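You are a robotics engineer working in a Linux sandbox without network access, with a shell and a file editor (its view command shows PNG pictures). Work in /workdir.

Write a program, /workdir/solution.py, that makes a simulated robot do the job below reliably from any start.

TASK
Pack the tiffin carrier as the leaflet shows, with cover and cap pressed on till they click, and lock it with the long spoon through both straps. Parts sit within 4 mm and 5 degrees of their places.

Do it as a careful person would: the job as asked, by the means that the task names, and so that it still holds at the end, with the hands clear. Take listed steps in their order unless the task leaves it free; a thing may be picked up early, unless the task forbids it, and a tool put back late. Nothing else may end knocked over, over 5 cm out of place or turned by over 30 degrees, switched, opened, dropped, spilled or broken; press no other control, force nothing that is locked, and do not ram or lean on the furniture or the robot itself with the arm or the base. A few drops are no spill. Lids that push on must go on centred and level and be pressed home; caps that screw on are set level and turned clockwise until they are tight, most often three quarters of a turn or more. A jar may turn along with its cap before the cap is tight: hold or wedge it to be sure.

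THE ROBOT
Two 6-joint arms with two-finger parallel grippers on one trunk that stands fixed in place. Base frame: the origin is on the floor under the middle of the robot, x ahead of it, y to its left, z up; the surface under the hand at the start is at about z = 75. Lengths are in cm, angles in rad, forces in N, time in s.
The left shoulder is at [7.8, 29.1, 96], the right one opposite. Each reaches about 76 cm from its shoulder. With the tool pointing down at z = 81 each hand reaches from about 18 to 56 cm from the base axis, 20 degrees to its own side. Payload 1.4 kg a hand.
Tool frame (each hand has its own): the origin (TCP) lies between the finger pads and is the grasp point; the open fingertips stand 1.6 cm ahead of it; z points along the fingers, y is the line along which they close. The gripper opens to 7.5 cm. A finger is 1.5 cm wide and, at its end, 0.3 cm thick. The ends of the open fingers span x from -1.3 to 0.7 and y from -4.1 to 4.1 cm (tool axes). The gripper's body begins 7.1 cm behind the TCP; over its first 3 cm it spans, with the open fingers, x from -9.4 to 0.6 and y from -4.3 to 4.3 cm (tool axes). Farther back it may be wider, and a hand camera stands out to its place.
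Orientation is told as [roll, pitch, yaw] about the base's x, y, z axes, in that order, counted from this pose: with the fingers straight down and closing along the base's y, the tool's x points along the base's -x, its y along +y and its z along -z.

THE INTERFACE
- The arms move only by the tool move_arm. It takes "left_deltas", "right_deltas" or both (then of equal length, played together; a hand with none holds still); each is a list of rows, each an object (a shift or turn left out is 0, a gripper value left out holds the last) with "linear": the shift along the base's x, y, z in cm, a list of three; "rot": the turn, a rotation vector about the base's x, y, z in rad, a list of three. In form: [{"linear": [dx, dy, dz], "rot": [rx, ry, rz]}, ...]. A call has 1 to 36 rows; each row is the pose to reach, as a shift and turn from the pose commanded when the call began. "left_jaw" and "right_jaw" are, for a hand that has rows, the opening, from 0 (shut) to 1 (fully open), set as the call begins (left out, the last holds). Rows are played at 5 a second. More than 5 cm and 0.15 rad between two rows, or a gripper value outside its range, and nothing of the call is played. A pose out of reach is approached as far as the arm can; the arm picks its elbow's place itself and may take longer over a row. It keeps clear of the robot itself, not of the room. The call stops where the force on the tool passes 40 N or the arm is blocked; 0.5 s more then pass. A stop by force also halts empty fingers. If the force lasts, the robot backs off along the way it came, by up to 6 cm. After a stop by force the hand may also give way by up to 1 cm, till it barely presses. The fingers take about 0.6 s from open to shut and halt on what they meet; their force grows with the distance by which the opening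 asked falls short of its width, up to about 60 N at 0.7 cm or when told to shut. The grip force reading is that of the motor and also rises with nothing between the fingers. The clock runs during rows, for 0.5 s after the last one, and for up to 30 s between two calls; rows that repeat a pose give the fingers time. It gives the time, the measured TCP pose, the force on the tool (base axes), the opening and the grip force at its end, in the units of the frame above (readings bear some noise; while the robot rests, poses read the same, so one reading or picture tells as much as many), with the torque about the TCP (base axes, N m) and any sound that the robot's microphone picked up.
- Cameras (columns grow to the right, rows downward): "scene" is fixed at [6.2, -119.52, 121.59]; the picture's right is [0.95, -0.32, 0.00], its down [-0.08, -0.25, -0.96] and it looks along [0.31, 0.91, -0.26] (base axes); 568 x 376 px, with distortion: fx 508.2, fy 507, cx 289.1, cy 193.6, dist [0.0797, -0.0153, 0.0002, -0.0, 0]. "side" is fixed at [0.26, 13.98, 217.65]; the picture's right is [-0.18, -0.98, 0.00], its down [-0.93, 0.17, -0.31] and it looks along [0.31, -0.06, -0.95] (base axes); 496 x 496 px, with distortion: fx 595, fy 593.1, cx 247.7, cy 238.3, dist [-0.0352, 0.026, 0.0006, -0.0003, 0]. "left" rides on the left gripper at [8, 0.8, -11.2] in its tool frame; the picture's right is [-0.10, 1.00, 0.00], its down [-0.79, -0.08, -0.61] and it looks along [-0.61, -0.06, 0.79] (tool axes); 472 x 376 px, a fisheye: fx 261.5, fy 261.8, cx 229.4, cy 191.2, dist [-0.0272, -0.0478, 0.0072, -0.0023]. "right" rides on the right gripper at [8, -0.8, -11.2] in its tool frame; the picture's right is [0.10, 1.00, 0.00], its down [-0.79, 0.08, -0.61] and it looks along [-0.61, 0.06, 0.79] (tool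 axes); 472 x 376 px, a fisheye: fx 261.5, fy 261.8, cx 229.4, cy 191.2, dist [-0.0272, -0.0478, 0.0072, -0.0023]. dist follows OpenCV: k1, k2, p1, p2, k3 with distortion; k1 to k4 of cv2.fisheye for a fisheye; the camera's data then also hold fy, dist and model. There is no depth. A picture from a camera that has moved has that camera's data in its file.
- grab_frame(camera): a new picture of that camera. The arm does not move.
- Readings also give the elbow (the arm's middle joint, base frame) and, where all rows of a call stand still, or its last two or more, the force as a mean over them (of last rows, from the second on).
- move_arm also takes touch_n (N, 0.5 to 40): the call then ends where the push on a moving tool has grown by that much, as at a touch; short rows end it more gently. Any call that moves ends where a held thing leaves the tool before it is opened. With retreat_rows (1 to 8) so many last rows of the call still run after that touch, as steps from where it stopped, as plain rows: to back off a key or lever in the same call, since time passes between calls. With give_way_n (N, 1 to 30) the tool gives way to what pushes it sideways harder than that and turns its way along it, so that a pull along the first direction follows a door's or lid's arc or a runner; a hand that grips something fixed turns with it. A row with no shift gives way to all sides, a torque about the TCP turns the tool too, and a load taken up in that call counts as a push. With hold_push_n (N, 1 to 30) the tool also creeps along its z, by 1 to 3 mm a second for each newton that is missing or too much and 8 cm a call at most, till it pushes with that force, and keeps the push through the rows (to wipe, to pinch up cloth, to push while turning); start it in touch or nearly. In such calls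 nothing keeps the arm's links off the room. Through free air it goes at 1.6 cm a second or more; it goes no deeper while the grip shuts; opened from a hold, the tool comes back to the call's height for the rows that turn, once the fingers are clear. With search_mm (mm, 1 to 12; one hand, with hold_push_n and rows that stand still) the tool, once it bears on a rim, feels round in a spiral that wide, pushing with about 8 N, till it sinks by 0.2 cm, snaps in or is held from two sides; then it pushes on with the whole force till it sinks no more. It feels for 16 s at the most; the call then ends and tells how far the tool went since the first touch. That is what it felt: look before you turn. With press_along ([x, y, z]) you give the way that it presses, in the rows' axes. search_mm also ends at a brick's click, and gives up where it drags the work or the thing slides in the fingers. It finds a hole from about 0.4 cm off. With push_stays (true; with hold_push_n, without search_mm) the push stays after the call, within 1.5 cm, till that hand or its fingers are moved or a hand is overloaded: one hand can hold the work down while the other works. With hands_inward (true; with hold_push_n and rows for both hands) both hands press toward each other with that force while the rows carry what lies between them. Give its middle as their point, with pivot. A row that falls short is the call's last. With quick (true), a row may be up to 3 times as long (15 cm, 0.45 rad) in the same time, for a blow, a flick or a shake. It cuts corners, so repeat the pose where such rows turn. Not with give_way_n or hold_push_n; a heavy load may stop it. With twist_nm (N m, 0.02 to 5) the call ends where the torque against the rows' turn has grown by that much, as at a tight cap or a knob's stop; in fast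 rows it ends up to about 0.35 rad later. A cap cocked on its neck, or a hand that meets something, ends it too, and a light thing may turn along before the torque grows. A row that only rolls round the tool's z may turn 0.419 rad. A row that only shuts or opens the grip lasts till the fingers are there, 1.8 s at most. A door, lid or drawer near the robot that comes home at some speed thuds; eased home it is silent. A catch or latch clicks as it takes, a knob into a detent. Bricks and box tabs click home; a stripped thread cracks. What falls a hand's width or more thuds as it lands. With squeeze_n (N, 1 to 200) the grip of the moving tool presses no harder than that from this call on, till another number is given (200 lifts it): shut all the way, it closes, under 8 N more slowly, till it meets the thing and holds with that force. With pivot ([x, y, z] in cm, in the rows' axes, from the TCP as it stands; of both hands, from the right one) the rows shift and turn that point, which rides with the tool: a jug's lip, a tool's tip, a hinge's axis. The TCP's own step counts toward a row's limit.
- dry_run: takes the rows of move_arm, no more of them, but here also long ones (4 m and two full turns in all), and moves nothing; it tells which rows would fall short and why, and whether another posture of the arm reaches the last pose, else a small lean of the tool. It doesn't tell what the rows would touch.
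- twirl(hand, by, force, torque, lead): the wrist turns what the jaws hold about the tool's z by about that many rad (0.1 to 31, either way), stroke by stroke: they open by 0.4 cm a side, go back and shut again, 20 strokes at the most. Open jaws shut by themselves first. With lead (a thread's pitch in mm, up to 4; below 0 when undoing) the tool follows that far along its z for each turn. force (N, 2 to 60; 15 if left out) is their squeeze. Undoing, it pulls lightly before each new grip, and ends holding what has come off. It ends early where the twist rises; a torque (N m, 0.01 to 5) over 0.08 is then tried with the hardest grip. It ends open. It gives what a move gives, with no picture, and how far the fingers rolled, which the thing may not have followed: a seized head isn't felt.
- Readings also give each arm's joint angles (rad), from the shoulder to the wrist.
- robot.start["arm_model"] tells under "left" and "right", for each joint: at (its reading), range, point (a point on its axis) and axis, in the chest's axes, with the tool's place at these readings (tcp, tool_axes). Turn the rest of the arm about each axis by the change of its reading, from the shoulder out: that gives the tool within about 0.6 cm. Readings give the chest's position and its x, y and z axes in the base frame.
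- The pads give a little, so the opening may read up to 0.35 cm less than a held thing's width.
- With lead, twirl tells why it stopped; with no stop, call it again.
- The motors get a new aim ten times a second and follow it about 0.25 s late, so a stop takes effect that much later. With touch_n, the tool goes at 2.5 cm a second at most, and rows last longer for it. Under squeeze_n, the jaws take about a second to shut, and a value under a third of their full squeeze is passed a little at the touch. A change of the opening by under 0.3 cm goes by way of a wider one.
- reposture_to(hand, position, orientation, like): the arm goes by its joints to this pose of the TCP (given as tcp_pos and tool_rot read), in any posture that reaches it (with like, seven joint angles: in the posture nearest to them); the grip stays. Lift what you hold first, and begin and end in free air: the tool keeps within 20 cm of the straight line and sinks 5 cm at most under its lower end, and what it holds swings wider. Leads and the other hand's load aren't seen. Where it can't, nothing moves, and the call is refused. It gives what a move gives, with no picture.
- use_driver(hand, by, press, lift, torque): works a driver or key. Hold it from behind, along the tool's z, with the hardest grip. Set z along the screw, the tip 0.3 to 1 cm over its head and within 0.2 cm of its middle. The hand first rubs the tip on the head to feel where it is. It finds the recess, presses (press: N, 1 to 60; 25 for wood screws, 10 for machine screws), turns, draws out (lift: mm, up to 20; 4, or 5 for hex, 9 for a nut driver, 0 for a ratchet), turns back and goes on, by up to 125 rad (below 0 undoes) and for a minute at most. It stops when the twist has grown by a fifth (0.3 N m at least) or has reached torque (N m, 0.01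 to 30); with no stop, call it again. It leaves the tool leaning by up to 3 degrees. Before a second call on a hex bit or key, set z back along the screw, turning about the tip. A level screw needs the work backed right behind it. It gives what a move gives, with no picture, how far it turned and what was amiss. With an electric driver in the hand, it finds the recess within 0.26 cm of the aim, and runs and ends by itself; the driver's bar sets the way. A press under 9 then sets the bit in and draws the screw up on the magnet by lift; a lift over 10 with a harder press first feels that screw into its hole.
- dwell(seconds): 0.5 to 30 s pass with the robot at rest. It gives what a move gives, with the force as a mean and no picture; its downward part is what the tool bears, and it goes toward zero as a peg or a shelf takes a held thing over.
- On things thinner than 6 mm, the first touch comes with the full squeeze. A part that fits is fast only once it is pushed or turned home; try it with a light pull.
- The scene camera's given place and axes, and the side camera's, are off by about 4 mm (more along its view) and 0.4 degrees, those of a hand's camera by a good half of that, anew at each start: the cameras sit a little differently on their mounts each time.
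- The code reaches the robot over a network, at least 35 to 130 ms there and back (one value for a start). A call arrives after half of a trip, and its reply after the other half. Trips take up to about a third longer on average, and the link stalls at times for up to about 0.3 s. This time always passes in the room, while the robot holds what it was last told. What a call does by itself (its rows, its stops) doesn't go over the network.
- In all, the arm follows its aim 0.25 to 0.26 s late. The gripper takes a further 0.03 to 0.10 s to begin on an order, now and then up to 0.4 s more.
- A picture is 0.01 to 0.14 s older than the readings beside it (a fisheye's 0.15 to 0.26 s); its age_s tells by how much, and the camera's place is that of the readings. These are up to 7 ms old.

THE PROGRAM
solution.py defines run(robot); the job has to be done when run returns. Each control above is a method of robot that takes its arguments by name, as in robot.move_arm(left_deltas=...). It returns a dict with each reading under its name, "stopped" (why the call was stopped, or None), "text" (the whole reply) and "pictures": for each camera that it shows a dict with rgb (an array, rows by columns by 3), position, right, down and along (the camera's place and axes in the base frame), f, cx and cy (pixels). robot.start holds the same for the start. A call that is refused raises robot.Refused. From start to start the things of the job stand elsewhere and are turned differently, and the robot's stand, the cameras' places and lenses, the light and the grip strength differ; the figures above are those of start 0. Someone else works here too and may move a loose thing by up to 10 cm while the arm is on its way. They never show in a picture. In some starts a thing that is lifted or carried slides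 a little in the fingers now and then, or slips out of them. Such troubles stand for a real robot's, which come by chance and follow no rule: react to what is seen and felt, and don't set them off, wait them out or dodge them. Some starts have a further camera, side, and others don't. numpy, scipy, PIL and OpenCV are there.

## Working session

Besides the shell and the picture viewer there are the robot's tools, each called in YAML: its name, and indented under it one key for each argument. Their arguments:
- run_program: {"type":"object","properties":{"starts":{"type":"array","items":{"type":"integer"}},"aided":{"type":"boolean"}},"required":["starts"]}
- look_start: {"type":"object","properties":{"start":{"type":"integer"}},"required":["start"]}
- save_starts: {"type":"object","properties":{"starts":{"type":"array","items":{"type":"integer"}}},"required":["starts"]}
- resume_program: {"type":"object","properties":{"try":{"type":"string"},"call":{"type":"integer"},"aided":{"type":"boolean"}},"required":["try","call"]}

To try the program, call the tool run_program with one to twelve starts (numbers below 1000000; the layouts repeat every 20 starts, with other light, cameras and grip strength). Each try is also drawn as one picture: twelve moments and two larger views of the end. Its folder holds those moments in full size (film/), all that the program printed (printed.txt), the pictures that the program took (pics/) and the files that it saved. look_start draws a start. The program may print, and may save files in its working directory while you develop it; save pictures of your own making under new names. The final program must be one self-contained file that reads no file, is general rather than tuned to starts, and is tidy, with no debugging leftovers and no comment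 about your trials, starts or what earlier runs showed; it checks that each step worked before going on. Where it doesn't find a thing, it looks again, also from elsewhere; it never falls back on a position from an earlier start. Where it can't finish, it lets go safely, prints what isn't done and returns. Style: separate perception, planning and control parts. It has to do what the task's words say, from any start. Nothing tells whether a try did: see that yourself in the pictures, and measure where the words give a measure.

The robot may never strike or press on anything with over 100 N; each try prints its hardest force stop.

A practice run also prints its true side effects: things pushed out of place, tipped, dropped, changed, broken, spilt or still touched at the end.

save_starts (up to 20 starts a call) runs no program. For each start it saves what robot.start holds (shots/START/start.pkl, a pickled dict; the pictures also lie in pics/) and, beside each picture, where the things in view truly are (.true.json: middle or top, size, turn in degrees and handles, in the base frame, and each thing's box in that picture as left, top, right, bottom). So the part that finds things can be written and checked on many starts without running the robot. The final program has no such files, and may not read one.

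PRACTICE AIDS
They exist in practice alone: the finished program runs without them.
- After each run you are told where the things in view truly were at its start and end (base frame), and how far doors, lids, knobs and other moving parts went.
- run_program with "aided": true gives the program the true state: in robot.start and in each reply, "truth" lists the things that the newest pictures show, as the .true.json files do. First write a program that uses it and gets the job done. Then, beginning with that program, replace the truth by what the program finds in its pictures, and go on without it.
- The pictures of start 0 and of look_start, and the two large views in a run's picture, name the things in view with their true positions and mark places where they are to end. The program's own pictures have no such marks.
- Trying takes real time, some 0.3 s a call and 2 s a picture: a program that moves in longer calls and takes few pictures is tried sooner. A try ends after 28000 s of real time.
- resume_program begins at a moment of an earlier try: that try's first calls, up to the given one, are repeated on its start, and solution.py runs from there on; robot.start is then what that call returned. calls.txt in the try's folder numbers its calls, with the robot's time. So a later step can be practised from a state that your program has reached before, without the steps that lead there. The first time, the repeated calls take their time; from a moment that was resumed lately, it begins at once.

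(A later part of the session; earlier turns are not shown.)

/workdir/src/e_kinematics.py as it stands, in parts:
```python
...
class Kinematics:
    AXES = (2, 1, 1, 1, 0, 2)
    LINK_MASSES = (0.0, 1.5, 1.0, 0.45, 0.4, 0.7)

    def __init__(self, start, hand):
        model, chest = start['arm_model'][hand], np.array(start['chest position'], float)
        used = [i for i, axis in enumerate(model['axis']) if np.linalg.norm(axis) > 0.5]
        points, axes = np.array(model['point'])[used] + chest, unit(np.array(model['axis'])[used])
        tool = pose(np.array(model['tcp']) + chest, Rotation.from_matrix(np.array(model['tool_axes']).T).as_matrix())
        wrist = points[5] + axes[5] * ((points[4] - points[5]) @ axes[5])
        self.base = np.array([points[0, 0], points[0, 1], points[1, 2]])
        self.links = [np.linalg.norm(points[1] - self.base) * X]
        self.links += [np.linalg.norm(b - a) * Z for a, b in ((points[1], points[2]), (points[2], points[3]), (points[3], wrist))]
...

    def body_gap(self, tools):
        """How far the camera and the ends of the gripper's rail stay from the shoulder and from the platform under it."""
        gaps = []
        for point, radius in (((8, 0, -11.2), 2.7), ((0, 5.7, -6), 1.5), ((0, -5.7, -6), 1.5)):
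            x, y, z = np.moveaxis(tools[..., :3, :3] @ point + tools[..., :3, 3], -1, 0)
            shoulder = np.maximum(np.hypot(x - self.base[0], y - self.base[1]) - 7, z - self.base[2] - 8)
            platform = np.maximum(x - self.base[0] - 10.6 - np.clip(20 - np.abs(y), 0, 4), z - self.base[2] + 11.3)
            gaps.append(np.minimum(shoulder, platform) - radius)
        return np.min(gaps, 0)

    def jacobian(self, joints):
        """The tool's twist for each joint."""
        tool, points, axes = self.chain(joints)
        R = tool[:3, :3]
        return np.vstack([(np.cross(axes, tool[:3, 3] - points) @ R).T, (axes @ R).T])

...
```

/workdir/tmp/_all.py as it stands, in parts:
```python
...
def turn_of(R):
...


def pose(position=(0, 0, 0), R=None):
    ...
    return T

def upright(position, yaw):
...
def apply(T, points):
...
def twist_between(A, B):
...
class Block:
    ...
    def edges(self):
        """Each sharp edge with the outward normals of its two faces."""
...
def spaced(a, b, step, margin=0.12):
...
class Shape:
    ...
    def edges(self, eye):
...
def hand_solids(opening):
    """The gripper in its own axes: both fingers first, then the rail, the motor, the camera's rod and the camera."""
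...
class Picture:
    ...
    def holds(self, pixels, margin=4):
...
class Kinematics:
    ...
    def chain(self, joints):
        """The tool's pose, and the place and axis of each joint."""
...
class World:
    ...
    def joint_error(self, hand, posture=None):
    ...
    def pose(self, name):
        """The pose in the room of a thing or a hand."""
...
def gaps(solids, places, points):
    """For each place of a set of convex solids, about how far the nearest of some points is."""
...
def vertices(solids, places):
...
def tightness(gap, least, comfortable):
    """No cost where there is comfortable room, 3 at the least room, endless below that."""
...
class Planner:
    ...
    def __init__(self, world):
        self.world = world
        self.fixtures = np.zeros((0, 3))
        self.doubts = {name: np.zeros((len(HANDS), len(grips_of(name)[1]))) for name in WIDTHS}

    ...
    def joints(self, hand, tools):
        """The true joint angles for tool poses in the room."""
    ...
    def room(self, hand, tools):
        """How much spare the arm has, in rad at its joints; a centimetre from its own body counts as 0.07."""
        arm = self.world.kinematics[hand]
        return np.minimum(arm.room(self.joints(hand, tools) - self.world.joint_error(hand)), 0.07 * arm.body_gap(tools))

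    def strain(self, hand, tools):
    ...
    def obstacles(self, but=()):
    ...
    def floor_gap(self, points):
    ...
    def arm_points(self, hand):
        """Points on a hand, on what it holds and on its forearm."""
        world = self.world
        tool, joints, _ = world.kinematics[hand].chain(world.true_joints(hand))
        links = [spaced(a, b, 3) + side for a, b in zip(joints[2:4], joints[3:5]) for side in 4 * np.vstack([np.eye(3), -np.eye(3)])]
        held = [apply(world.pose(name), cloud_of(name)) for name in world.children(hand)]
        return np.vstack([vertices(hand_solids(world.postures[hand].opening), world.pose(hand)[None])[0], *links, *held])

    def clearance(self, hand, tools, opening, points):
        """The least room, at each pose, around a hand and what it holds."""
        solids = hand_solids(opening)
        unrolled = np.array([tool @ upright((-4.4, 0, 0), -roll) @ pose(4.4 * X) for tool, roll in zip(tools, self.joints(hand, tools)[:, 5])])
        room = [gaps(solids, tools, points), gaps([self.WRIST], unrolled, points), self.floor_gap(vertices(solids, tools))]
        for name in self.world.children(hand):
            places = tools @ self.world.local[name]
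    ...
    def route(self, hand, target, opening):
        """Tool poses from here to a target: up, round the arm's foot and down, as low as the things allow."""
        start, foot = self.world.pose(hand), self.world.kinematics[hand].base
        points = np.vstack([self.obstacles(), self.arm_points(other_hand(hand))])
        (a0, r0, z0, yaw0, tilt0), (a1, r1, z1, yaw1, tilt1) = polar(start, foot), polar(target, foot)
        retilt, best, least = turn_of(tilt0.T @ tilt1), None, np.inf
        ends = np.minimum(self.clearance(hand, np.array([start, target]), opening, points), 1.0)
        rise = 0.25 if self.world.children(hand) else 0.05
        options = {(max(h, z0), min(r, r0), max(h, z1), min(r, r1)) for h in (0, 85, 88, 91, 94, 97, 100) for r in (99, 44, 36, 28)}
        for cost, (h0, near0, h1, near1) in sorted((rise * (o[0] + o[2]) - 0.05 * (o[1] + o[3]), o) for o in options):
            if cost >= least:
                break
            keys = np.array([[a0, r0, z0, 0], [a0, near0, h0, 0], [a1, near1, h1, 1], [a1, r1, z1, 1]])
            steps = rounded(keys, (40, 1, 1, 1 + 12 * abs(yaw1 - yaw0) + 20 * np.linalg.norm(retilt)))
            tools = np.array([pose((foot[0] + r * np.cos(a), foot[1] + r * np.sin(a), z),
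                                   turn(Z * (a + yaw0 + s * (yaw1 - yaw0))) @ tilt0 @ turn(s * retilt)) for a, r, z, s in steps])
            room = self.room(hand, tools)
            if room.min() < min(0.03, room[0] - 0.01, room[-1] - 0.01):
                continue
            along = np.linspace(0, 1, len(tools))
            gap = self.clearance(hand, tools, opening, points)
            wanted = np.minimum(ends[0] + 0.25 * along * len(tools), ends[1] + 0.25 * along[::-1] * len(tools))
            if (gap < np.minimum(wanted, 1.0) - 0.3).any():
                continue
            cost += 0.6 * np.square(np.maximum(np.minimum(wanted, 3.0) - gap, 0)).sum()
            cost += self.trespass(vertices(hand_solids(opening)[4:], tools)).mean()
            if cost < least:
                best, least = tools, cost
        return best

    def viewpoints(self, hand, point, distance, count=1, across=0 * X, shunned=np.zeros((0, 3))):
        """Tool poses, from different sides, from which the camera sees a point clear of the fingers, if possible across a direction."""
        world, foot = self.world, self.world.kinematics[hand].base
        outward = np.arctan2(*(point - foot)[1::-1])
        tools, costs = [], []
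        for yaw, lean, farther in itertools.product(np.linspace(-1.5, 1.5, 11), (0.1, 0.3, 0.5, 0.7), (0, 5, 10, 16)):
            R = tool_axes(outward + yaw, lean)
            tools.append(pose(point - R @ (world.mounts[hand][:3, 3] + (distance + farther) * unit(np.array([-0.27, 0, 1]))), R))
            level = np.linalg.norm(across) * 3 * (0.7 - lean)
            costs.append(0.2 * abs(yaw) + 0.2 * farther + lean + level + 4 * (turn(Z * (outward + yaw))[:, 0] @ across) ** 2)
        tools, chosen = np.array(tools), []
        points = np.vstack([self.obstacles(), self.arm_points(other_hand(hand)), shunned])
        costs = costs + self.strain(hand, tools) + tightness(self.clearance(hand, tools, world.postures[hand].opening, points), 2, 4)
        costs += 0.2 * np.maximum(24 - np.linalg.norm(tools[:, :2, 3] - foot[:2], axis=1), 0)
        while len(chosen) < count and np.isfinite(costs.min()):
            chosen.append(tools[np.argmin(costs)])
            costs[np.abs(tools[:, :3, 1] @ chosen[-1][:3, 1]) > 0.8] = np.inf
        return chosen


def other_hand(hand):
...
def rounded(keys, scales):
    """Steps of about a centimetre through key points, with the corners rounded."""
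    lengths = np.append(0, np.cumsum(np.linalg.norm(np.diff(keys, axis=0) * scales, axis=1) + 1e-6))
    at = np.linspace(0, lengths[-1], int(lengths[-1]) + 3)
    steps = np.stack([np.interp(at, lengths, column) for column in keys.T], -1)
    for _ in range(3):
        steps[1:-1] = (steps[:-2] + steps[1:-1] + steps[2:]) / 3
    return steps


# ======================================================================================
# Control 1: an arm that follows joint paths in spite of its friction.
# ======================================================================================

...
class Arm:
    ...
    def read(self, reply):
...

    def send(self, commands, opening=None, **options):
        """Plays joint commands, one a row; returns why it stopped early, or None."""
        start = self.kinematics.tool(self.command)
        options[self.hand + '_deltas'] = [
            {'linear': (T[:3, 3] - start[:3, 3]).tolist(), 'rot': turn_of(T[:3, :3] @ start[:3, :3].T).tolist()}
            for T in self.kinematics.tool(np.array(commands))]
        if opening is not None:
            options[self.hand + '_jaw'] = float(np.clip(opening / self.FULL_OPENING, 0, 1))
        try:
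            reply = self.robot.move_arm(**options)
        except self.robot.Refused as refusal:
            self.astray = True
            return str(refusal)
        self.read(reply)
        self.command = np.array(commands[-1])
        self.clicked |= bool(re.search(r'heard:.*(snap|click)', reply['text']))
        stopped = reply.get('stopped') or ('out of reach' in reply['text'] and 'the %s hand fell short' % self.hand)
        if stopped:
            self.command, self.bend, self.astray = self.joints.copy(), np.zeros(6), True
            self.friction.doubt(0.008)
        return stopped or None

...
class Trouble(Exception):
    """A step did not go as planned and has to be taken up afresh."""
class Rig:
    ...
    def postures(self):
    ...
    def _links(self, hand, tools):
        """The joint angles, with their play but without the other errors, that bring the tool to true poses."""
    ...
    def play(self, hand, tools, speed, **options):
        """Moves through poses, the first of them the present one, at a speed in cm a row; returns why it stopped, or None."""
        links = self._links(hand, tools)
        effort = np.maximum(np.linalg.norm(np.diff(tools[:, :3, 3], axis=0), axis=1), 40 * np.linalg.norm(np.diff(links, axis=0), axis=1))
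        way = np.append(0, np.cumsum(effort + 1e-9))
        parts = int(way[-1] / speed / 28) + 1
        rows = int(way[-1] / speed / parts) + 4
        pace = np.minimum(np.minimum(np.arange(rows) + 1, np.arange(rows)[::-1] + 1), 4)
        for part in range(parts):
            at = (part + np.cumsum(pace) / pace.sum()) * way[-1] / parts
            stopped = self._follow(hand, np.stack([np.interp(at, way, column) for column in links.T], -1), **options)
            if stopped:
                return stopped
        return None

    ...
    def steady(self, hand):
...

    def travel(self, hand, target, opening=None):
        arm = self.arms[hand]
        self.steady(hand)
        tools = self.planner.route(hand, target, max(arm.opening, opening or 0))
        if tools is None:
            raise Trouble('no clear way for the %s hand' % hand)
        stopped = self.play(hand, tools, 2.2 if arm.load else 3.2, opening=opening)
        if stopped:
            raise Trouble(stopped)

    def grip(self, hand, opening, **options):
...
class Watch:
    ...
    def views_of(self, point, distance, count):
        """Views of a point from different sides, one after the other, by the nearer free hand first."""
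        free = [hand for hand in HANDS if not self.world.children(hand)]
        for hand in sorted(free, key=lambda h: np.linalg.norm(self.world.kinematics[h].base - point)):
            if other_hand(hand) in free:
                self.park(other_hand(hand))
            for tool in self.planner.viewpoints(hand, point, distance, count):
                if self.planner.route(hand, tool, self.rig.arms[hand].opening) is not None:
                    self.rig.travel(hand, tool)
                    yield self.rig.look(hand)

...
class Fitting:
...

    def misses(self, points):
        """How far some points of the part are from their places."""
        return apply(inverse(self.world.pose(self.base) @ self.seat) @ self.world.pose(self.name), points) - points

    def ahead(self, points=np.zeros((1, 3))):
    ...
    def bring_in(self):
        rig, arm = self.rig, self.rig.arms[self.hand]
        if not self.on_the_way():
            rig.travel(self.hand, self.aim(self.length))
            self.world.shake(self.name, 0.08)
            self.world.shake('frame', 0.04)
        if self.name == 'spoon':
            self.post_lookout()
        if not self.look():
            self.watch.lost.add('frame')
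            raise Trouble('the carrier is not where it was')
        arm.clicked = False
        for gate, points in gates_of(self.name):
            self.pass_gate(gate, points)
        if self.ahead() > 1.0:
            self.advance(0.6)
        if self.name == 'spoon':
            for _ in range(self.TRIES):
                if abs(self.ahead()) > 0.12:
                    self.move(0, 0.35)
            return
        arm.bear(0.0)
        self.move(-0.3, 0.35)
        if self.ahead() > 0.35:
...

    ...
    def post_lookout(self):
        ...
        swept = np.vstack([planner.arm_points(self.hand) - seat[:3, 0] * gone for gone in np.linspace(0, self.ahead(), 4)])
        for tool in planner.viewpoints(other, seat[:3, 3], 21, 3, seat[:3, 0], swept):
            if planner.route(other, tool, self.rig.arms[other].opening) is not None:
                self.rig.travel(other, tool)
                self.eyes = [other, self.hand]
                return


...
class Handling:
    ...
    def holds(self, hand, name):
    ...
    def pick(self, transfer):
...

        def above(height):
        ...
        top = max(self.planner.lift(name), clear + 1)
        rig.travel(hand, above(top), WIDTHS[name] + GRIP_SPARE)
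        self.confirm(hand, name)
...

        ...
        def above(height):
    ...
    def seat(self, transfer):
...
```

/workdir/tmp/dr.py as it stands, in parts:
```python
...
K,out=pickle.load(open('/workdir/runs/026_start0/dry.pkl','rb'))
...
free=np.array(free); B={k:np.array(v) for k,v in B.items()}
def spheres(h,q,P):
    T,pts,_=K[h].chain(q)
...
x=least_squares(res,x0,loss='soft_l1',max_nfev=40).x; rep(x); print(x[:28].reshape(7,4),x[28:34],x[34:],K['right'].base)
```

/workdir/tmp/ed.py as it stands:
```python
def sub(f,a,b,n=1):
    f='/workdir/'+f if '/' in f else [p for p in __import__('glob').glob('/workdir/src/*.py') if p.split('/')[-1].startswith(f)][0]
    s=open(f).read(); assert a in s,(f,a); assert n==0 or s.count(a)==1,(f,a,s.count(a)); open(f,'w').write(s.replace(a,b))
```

```bash
cd /workdir/tmp && cat > dr2.py <<'F'
exec(open('dr.py').read().split('def spheres')[0])
print([np.round(l,1) for l in K['right'].links])
def dense(solids,step=1.5):
    P=[];I=[]
    for i,s in enumerate(solids):
        p=np.vstack([spaced(a,b,step,0) for a,b,_,_ in s.edges()]+[s.points]); P.append(p); I+=[i]*len(p)
    return np.vstack(P),np.array(I)
D,I=dense(hand_solids(7.5))
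def pts(h,q):
    T,p,_=K[h].chain(q); own=apply(T,D)
    L=[spaced(p[1],p[2],1.5,0),spaced(p[2],p[3],1.5,0),spaced(p[3],p[4],1,0),p[4:5]]
    return np.vstack([own]+L),np.concatenate([np.where(I<4,I%2,I-2)]+[[7+i]*len(l) for i,l in enumerate(L)])
names='tip finger rail motor shaft rod cam upper fore wr1 wr2'.split()
def table(Q):
    out=[]
    for a,b in Q:
        (A,ia),(Bb,ib)=pts('left',a),pts('right',b); d=np.linalg.norm(A[:,None]-Bb,axis=-1)
        out.append([[d[ia==i][:,ib==j].min() for j in range(11)] for i in range(11)])
    return np.array(out)
Tb,Tf=table(B['arm']),table(free[np.random.default_rng(0).choice(len(free),900)])
def g(T,r): return (T-r[:,None]-r).min((1,2))
r0=np.array([1,1,1,1,1,1,1,4.5,4.5,4.5,4.5])
r=least_squares(lambda r:np.concatenate([g(Tb,r),np.minimum(g(Tf,r),0),.1*(r-r0)]),r0,loss='soft_l1').x
print(dict(zip(names,r.round(1)))); print(np.percentile(g(Tb,r),[0,5,25,50,75,95,100]),np.percentile(g(Tf,r),[0,.5,1,2]))
G=(Tb-r[:,None]-r).reshape(len(Tb),-1); 
for k in np.argsort(-G.min(1))[:12]: a=G[k].argmin(); print(names[a//11],names[a%11],G[k].min().round(1))
# body
base=K['right'].base
for a,b in B['body'][::2]:
    P,i=pts('right',b); P=P[i<7]; i=i[i<7]; x,y,z=P.T
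    sh=np.maximum(np.hypot(x-base[0],np.abs(y)-abs(base[1]))-7,z-base[2]-8); pl=np.maximum(x-base[0]-10.6-np.clip(20-np.abs(y),0,4),z-base[2]+11.3)
    k,j=sh.argmin(),pl.argmin(); m=x.argmin()
    print('sh %.1f'%sh[k],names[i[k]],P[k].round(0),'pl %.1f'%pl[j],names[i[j]],P[j].round(0),'minx',names[i[m]],P[m].round(0))
F
export OMP_NUM_THREADS=1 OPENBLAS_NUM_THREADS=1; time python3 dr2.py
```

```text
Counter({('every', 'every row is in reach', True): 428, ('right', 'the arm would meet the other arm', True): 287, ('right', "the arm would meet the robot's body", True): 125, ('left ', 'the arm would meet the other arm', False): 11, ('right', "the arm would meet the robot's body", False): 6, ('right', 'the arm would meet the other arm', False): 1})
[array([2., 0., 0.]), array([ 0. ,  0. , 26.4]), array([ 0. ,  0. , 25.2]), array([0. , 0. , 7.4]), array([0., 0., 0.]), array([ 4.4,  0. , 16.6])]
{'tip': np.float64(0.6), 'finger': np.float64(0.3), 'rail': np.float64(0.3), 'motor': np.float64(-2.6), 'shaft': np.float64(0.7), 'rod': np.float64(-1.8), 'cam': np.float64(0.4), 'upper': np.float64(4.5), 'fore': np.float64(3.9), 'wr1': np.float64(2.1), 'wr2': np.float64(2.2)}
[-2.35 -0.81 -0.49 -0.15  1.02  3.4   6.5 ] [-0.79 -0.55 -0.46 -0.42]
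fore rail 6.5
cam shaft 5.8
finger finger 5.1
shaft finger 5.1
finger finger 5.1
finger tip 4.8
finger shaft 4.4
finger shaft 4.2
cam finger 4.1
finger tip 3.9
finger rail 3.8
finger shaft 3.6
sh 1.9 finger [13. 25. 89.] pl -2.4 tip [18. 13. 82.] minx finger [12. 12. 89.]
sh -3.0 cam [  6. -26. 101.] pl 5.5 tip [ 19. -28.  90.] minx cam [  6. -26. 102.]
sh 17.7 finger [23. 12. 90.] pl -3.4 tip [17.  2. 80.] minx finger [13.  3. 90.]
sh 8.4 finger [14. 17. 93.] pl -3.0 tip [17. 13. 82.] minx finger [14. 17. 93.]
sh -2.0 cam [  9. -26.  91.] pl 2.5 tip [ 19. -35.  87.] minx cam [  8. -25.  92.]
sh 8.1 finger [ 15. -18.  87.] pl -2.3 tip [ 18. -16.  82.] minx cam [  5. -14.  88.]
sh -4.1 cam [  9. -31.  99.] pl 2.8 tip [ 19. -21.  88.] minx finger [  9. -19.  95.]
sh -0.9 cam [ 10. -34.  91.] pl -1.8 finger [ 15. -46.  83.] minx cam [  8. -38.  91.]
sh 10.6 finger [19. 18. 96.] pl -0.2 tip [17. 10. 85.] minx finger [12. 11. 96.]
sh 1.5 finger [ 14. -29.  92.] pl 0.1 tip [ 17. -28.  84.] minx finger [ 13. -21.  93.]
sh 2.4 finger [ 14. -25.  95.] pl 1.2 tip [ 16. -23.  86.] minx finger [ 11. -20.  97.]
sh 5.0 finger [13. 20. 91.] pl -2.3 tip [17. 12. 82.] minx finger [13. 20. 91.]
sh -0.4 cam [  6. -37.  93.] pl -0.0 finger [ 17. -43.  85.] minx cam [  6. -41.  93.]
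sh -0.6 finger [ 12. -28.  97.] pl 4.6 tip [ 15. -26.  89.] minx finger [ 12. -28.  97.]
sh 14.7 finger [ 22. -16.  85.] pl -1.8 cam [18. -6. 83.] minx cam [16. -5. 86.]
sh 6.4 finger [ 14. -19.  94.] pl 0.4 tip [ 18. -19.  85.] minx finger [ 10. -16.  95.]
sh 16.4 finger [ 20. -11.  87.] pl -2.5 tip [18. -7. 82.] minx finger [13. -4. 89.]
sh 17.1 finger [19. 10. 86.] pl -1.3 finger [19. -2. 83.] minx finger [16. -2. 86.]
sh -0.6 cam [ 12. -31.  99.] pl 4.4 finger [ 21. -36.  88.] minx cam [ 12. -31.  99.]
sh 2.3 finger [ 15. -28.  88.] pl 0.1 finger [ 17. -28.  84.] minx finger [ 15. -28.  89.]
sh 0.5 cam [ 11. -36.  88.] pl -0.2 cam [ 12. -40.  85.] minx cam [ 11. -40.  88.]
sh 4.0 finger [ 13. -21.  92.] pl -0.1 tip [ 17. -20.  85.] minx cam [  3. -14.  94.]
sh -3.5 cam [  9. -28. 100.] pl 5.0 tip [ 18. -31.  90.] minx cam [  9. -28. 104.]
sh 12.7 finger [19. 15. 91.] pl -2.9 tip [18.  6. 82.] minx cam [14. -5. 94.]
sh 13.3 rail [18. 14. 96.] pl -0.1 tip [17.  6. 85.] minx finger [12.  9. 95.]
sh 4.2 finger [17. 27. 90.] pl -0.9 finger [17. 19. 84.] minx finger [16. 17. 87.]
sh 7.4 cam [ 14. -18.  87.] pl -2.3 tip [18. -5. 82.] minx cam [ 14. -18.  87.]
sh -1.0 finger [ 11. -26.  94.] pl 2.6 tip [ 14. -23.  87.] minx finger [ 11. -26.  94.]
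sh 2.2 cam [ 13. -24.  98.] pl -0.4 tip [ 16. -14.  84.] minx cam [ 13. -24.  98.]
sh -1.7 finger [10. 27. 91.] pl -0.8 tip [19. 15. 84.] minx finger [ 9. 14. 91.]
sh 1.7 finger [ 15. -31.  90.] pl 0.1 tip [ 17. -32.  84.] minx cam [  9. -41.  94.]
sh -1.0 cam [  7. -24.  93.] pl 3.5 tip [10. -8. 88.] minx shaft [  6. -24. 111.]
sh 3.1 finger [ 16. -32.  86.] pl -0.1 finger [ 17. -32.  84.] minx cam [ 11. -42.  89.]
sh 2.1 finger [13. 25. 94.] pl -0.2 tip [16. 17. 85.] minx finger [13. 25. 94.]
sh -4.5 cam [  8. -31.  99.] pl 4.6 tip [ 11. -19.  89.] minx cam [  8. -32. 101.]
sh 9.6 finger [ 16. -17.  86.] pl -3.5 finger [ 17. -15.  81.] minx cam [  6. -12.  90.]
sh 4.2 finger [ 15. -36.  91.] pl -0.4 tip [ 16. -38.  84.] minx cam [  7. -42.  97.]
sh -0.2 cam [ 10. -24.  95.] pl 0.0 tip [ 17. -32.  84.] minx cam [  8. -23.  94.]
sh -1.8 finger [ 11. -32. 101.] pl 8.0 tip [ 22. -31.  93.] minx finger [ 11. -32. 101.]
sh 17.1 finger [16.  8. 90.] pl -2.1 tip [18. -5. 83.] minx finger [10. -3. 90.]
sh -1.9 finger [  6. -25.  99.] pl 7.6 tip [  9. -14.  92.] minx cam [ -7. -19.  98.]
sh 3.3 finger [ 16. -34.  86.] pl -2.1 cam [ 14. -43.  83.] minx shaft [ 12. -45. 103.]
sh 4.9 cam [ 18. -28.  89.] pl 0.3 finger [ 17. -41.  84.] minx finger [ 16. -40.  87.]
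sh 6.1 cam [ 18. -26.  95.] pl -0.1 tip [ 17. -13.  85.] minx finger [14. -5. 95.]
sh -1.6 cam [ 11. -30.  99.] pl 4.8 tip [ 17. -43.  89.] minx cam [ 11. -30.  99.]
sh 2.9 finger [ 11. -39.  94.] pl 1.3 tip [ 13. -40.  86.] minx finger [  7. -48.  93.]
sh 14.5 finger [20. 14. 90.] pl -2.3 tip [17.  7. 82.] minx cam [11. -1. 97.]
sh 8.2 cam [ 16. -19.  88.] pl -2.4 tip [18. -4. 81.] minx finger [15. -7. 87.]
sh 4.0 finger [ 15. -24.  93.] pl 0.0 tip [ 16. -22.  85.] minx cam [  7. -18.  98.]
sh 0.6 cam [ 11. -24.  96.] pl 0.1 tip [ 17. -11.  85.] minx cam [  8. -21.  96.]
sh 6.1 cam [  6. -17.  93.] pl -4.0 tip [ 17. -11.  80.] minx cam [  6. -17.  93.]
sh -2.5 finger [ 9. 27. 97.] pl 1.5 tip [10. 21. 86.] minx finger [ 6. 18. 93.]
sh 1.7 finger [ 14. -27.  89.] pl -0.2 tip [ 16. -26.  84.] minx finger [ 14. -27.  89.]
sh 14.4 finger [15. 10. 88.] pl -3.1 tip [18.  6. 81.] minx finger [15. 10. 88.]
sh 9.5 cam [ 14. -16.  89.] pl -0.9 tip [18.  1. 84.] minx shaft [ 10. -13. 106.]
sh 10.7 finger [ 19. -18.  85.] pl -2.9 tip [ 18. -12.  82.] minx finger [14. -9. 89.]
sh 11.1 cam [ 18. -16.  85.] pl -2.7 cam [ 18. -13.  82.] minx cam [ 15. -13.  85.]
sh 18.5 finger [ 25. -13.  87.] pl -1.3 cam [18. -5. 83.] minx cam [16. -4. 86.]
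sh 5.6 finger [ 16. -22.  91.] pl 0.1 tip [ 17. -17.  85.] minx finger [ 13. -14.  97.]
sh 6.2 finger [ 14. -19.  89.] pl -1.0 tip [ 18. -18.  83.] minx cam [  5. -12.  89.]
sh -2.7 finger [  9. -27. 101.] pl 9.3 tip [ 11. -25.  94.] minx finger [  4. -19. 102.]
sh 20.0 finger [23.  9. 92.] pl -3.6 tip [17.  0. 81.] minx finger [14. -0. 92.]
sh 4.8 finger [15. 23. 88.] pl -2.2 tip [18. 13. 82.] minx cam [ 5. 17. 91.]
real	0m12.300s
user	0m12.169s
sys	0m0.094s
```

```bash
cd /workdir/tmp && cat > e1.py <<'F'
from ed import sub
# body model
s=open('/workdir/src/e_kinematics.py').read(); a=s.index('    def body_gap'); b=s.index('    def jacobian')
s=s[:a]+'''    def body_gap(self, tools):
        """How far the gripper and its camera stay from the shoulders and from the platform under them."""
        x, y, z = np.moveaxis(tools[..., :3, :3] @ self.BALLS[:, :3].T + tools[..., :3, 3:], -2, 0)
        shoulders = np.maximum(np.hypot(x - self.base[0], np.abs(y) - abs(self.base[1])) - 7, z - self.base[2] - 8)
        platform = np.maximum(x - self.base[0] - 10.6 - np.clip(20 - np.abs(y), 0, 2), z - self.base[2] + 11.3)
        return (np.minimum(shoulders, platform) - self.BALLS[:, 3]).min(-1)

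'''+s[b:]
open('/workdir/src/e_kinematics.py','w').write(s)
sub('e_','''0.4, 0.7)
''','''0.4, 0.7)
    BALLS = np.array([(8, 0, -11.2, 2.7), (0, 2, 0, 1.6), (0, -2, 0, 1.6), (0, 5.7, -6, 1.5), (0, -5.7, -6, 1.5), (-8, 5, -6, 3), (-8, -5, -6, 3)])
''')
# barred poses
sub('i_','''        self.fixtures = np.zeros((0, 3))
''','''        self.fixtures, self.barred = np.zeros((0, 3)), []
''')
sub('i_','''        """How much spare the arm has, in rad at its joints; a centimetre from its own body counts as 0.07."""
        arm = self.world.kinematics[hand]
        return np.minimum(arm.room(self.joints(hand, tools) - self.world.joint_error(hand)), 0.07 * arm.body_gap(tools))
''','''        """How much spare the arm has, in rad at its joints; its own body and the poses that it could not pass count alike."""
        arm = self.world.kinematics[hand]
        room = np.minimum(arm.room(self.joints(hand, tools) - self.world.joint_error(hand)), 0.07 * arm.body_gap(tools))
        for barred in (tool for holder, tool in self.barred if holder == hand):
            room = np.minimum(room, 0.07 * (np.linalg.norm((tools - barred) * (6, 6, 6, 1), axis=(-2, -1)) - 1.5))
        return room
''')
sub('i_','''        return np.vstack([vertices(hand_solids(world.postures[hand].opening), world.pose(hand)[None])[0], *links, *held])

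    def clearance(self, hand, tools, opening, points):
        """The least room, at each pose, around a hand and what it holds."""
        solids = hand_solids(opening)
        unrolled = np.array([tool @ upright((-4.4, 0, 0), -roll) @ pose(4.4 * X) for tool, roll in zip(tools, self.joints(hand, tools)[:, 5])])
        room = [gaps(solids, tools, points), gaps([self.WRIST], unrolled, points), self.floor_gap(vertices(solids, tools))]
''','''        own = np.vstack([spaced(a, b, 4, 0) for solid in hand_solids(world.postures[hand].opening) for a, b, _, _ in solid.edges()])
        return np.vstack([apply(world.pose(hand), own), *links, *held])

    def clearance(self, hand, tools, opening, points, other_arm):
        """The least room, at each pose, around a hand and what it holds; the other arm needs a wider berth than the things."""
        solids = hand_solids(opening)
        unrolled = np.array([tool @ upright((-4.4, 0, 0), -roll) @ pose(4.4 * X) for tool, roll in zip(tools, self.joints(hand, tools)[:, 5])])
        room = [gaps(shape, places, near) - berth for shape, places in ((solids, tools), ([self.WRIST], unrolled))
                for near, berth in ((points, 0), (other_arm, 3))] + [self.floor_gap(vertices(solids, tools))]
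''')
sub('i_','''        points = np.vstack([self.obstacles(), self.arm_points(other_hand(hand))])
        (a0''','''        around = self.obstacles(), self.arm_points(other_hand(hand))
        (a0''')
sub('i_','np.array([start, target]), opening, points)','np.array([start, target]), opening, *around)')
sub('i_','gap = self.clearance(hand, tools, opening, points)','gap = self.clearance(hand, tools, opening, *around)')
sub('i_','''        points = np.vstack([self.obstacles(), self.arm_points(other_hand(hand)), shunned])
        costs = costs + self.strain(hand, tools) + tightness(self.clearance(hand, tools, world.postures[hand].opening, points), 2, 4)
''','''        around = self.obstacles(), np.vstack([self.arm_points(other_hand(hand)), shunned])
        costs = costs + self.strain(hand, tools) + tightness(self.clearance(hand, tools, world.postures[hand].opening, *around), 1.5, 4)
''')
# arm: rows and subdivision
sub('k_','''    def send(self, commands, opening=None, **options):
        """Plays joint commands, one a row; returns why it stopped early, or None."""
        start = self.kinematics.tool(self.command)
        options[self.hand + '_deltas'] = [
            {'linear': (T[:3, 3] - start[:3, 3]).tolist(), 'rot': turn_of(T[:3, :3] @ start[:3, :3].T).tolist()}
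            for T in self.kinematics.tool(np.array(commands))]
''','''    def rows(self, commands):
        start = self.kinematics.tool(self.command)
        return [{'linear': (T[:3, 3] - start[:3, 3]).tolist(), 'rot': turn_of(T[:3, :3] @ start[:3, :3].T).tolist()}
                for T in self.kinematics.tool(np.array(commands))]

    def divided(self, commands):
        """The commands, with more put in where a step would be too long for one row."""
        for before, after in zip([self.command] + commands[:-1], commands):
            step = twist_between(*self.kinematics.tool(np.array([before, after])))
            yield from np.linspace(before, after, int(max(np.linalg.norm(step[:3]) / 4.6, np.linalg.norm(step[3:]) / 0.14)) + 2)[1:]

    def send(self, commands, opening=None, **options):
        """Plays joint commands, one a row; returns why it stopped early, or None."""
        commands = list(self.divided(commands))[:self.MOST_ROWS]
        options[self.hand + '_deltas'] = self.rows(commands)
''')
sub('l_','parts = int(way[-1] / speed / 28) + 1','parts = int(way[-1] / speed / 27) + 1')
sub('l_','''    def travel(self, hand, target, opening=None):
        arm = self.arms[hand]
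        self.steady(hand)
        tools = self.planner.route(hand, target, max(arm.opening, opening or 0))
        if tools is None:
            raise Trouble('no clear way for the %s hand' % hand)
        stopped = self.play(hand, tools, 2.2 if arm.load else 3.2, opening=opening)
        if stopped:
            raise Trouble(stopped)
''','''    def rehearse(self, *moves):
        """Asks the robot whether its arms would get through some moves (hand, poses), one after the other; bars the pose where not."""
        commands, steps, count = {hand: [arm.command] for hand, arm in self.arms.items()}, [], Arm.MOST_ROWS // len(moves)
        for mover, tools in moves:
            tools = tools[np.linspace(0, len(tools) - 1, count).astype(int)]
            steps += [(mover, tool) for tool in tools]
            for hand in HANDS:
                commands[hand] += list(self._links(hand, tools)) if hand == mover else commands[hand][-1:] * count
        try:
            text = self.robot.dry_run(**{hand + '_deltas': self.arms[hand].rows(commands[hand][1:]) for hand, _ in moves})['text']
        except self.robot.Refused:
            return True
        rows = [int(row) for row in re.findall(r'fall short: row (\\d+)', text)]
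        if rows and 'other arm' not in text:
            self.planner.barred.append(steps[min(rows) - 1])
        elif rows:
            self.planner.barred.append(steps[min(min(rows), count) - 1])
        return not rows

    def plan(self, hand, target, opening=0.0, *further):
        """A route to a pose, if there is one that the robot can follow and that leaves room for some further moves."""
        self.steady(hand)
        for _ in range(4):
            tools = self.planner.route(hand, target, max(self.arms[hand].opening, opening))
            if tools is None or self.rehearse((hand, tools), *further):
                return tools
            if self.planner.room(hand, target) < 0:
                break
        return None

    def drive(self, hand, tools, opening=None):
        stopped = self.play(hand, tools, 2.2 if self.arms[hand].load else 3.2, opening=opening)
        if stopped:
            if 'held thing' not in stopped:
                self.planner.barred.append((hand, self.world.pose(hand)))
            raise Trouble(stopped)

    def travel(self, hand, target, opening=None, *further):
        tools = self.plan(hand, target, opening or 0.0, *further)
        if tools is None:
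            raise Trouble('no clear way for the %s hand' % hand)
        self.drive(hand, tools, opening)
''')
sub('m_','''                if self.planner.route(hand, tool, self.rig.arms[hand].opening) is not None:
                    self.rig.travel(hand, tool)
                    yield''','''                route = self.rig.plan(hand, tool)
                if route is not None:
                    self.rig.drive(hand, route)
                    yield''')
sub('n_','''        for tool in planner.viewpoints(other, seat[:3, 3], 21, 3, seat[:3, 0], swept):
            if planner.route(other, tool, self.rig.arms[other].opening) is not None:
                self.rig.travel(other, tool)
                self.eyes = [other, self.hand]
                return
''','''        for _ in range(3):
            for tool in planner.viewpoints(other, seat[:3, 3], 21, 2, seat[:3, 0], swept):
                route = self.rig.plan(other, tool, 0.0, (self.hand, self.stroke(self.ahead(), -1.5)))
                if route is not None:
                    self.rig.drive(other, route)
                    self.eyes = [other, self.hand]
                    return
''')
sub('n_','''    def misses(self, points):''','''    def stroke(self, start, end):
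        return np.array([self.aim(distance) for distance in np.linspace(start, end, 18)])

    def misses(self, points):''')
sub('n_','rig.travel(self.hand, self.aim(self.length))','rig.travel(self.hand, self.aim(self.length), None, (self.hand, self.stroke(self.length, 0)))')
sub('o_','rig.travel(hand, above(top), WIDTHS[name] + GRIP_SPARE)','rig.travel(hand, above(top), WIDTHS[name] + GRIP_SPARE, (hand, np.array([above(top), above(top / 2), above(0)])))')
F
python3 e1.py; grep -n "pick frame" -A22 ../runs/025_start26/calls.log | cut -c1-200 | head -50
```

```text
14:== pick frame right 9.2 [42.9 -6.3 75. ]
15-22 move r 14 {'right_jaw': 0.30666666666666664} [44.22, 1.83, 95.16] [-2.4, -1.1, -1.2] 2.34  
16-23 look r  frame 0.22/251/3 board1 0.81/44/1 dal 0.79/168/10 bread 0.67/130/0
17-!! TROUBLE the frame is not where it was
18-[ck 23]
19-24 move l 4 {'left_jaw': 1.0} [24.11, 46.28, 102.97] [-0.3, -0.2, -0.6] 7.5  
20-25 move r 4 {'right_jaw': 0.312} [44.24, 1.82, 95.17] [-0.9, -1.3, 0.1] 2.34  
21-26 move r 11  [42.88, -5.02, 94.81] [1.0, 0.7, 0.8] 2.34  
22-28 move r 21  [37.35, 0.49, 98.05] [-0.7, -1.5, -0.7] 2.34  
23-== find frame True [42.98  2.33 75.  ]
24-== pick dal left 2.0 final
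25-30 move r 20  [40.72, -26.54, 100.35] [0.5, 0.5, -0.1] 2.34  
26-31 move r 20  [24.11, -46.37, 103.4] [0.0, 0.0, 0.6] 2.34  
27-32 move l 31 {'left_jaw': 0.30666666666666664} [38.66, 18.97, 86.06] [0.1, 0.3, 0.3] 2.32  
28-33 look l  dal 0.82/283/10 board1 0.89/26/0 board2 0.93/55/2 cover 0.83/68/2 frame 0.91/221/5 spoon 0.57/100/3
29-34 move l 11  [38.42, 19.22, 82.56] [-0.6, -0.6, 0.2] 2.32  
30-35 look l  dal 0.90/226/1 board1 0.88/28/1 board2 0.94/34/1 cover 0.81/70/1 frame 0.92/160/2 spoon 0.69/99/1
31-36 move l 9  [38.35, 19.36, 81.19] [-0.2, -0.2, 1.4] 2.32  
32-37 move l 9  [38.31, 19.15, 80.49] [0.3, -0.1, 0.9] 2.32  
33-38 move l 4 {'left_jaw': 0.0} [38.32, 19.16, 80.49] [-0.5, -0.1, 0.4] 0.32  
34-39 move l 13  [38.44, 19.1, 83.02] [0.5, 0.7, -2.9] 0.32  
35-40 look l  dal 0.83/187/12 board1 0.90/30/1 board2 0.92/45/2 cover 0.80/70/0 frame 0.94/102/2 spoon 0.71/99/7
36-   held [-0.38  0.26 -0.13 -0.01  0.   -0.11]
```

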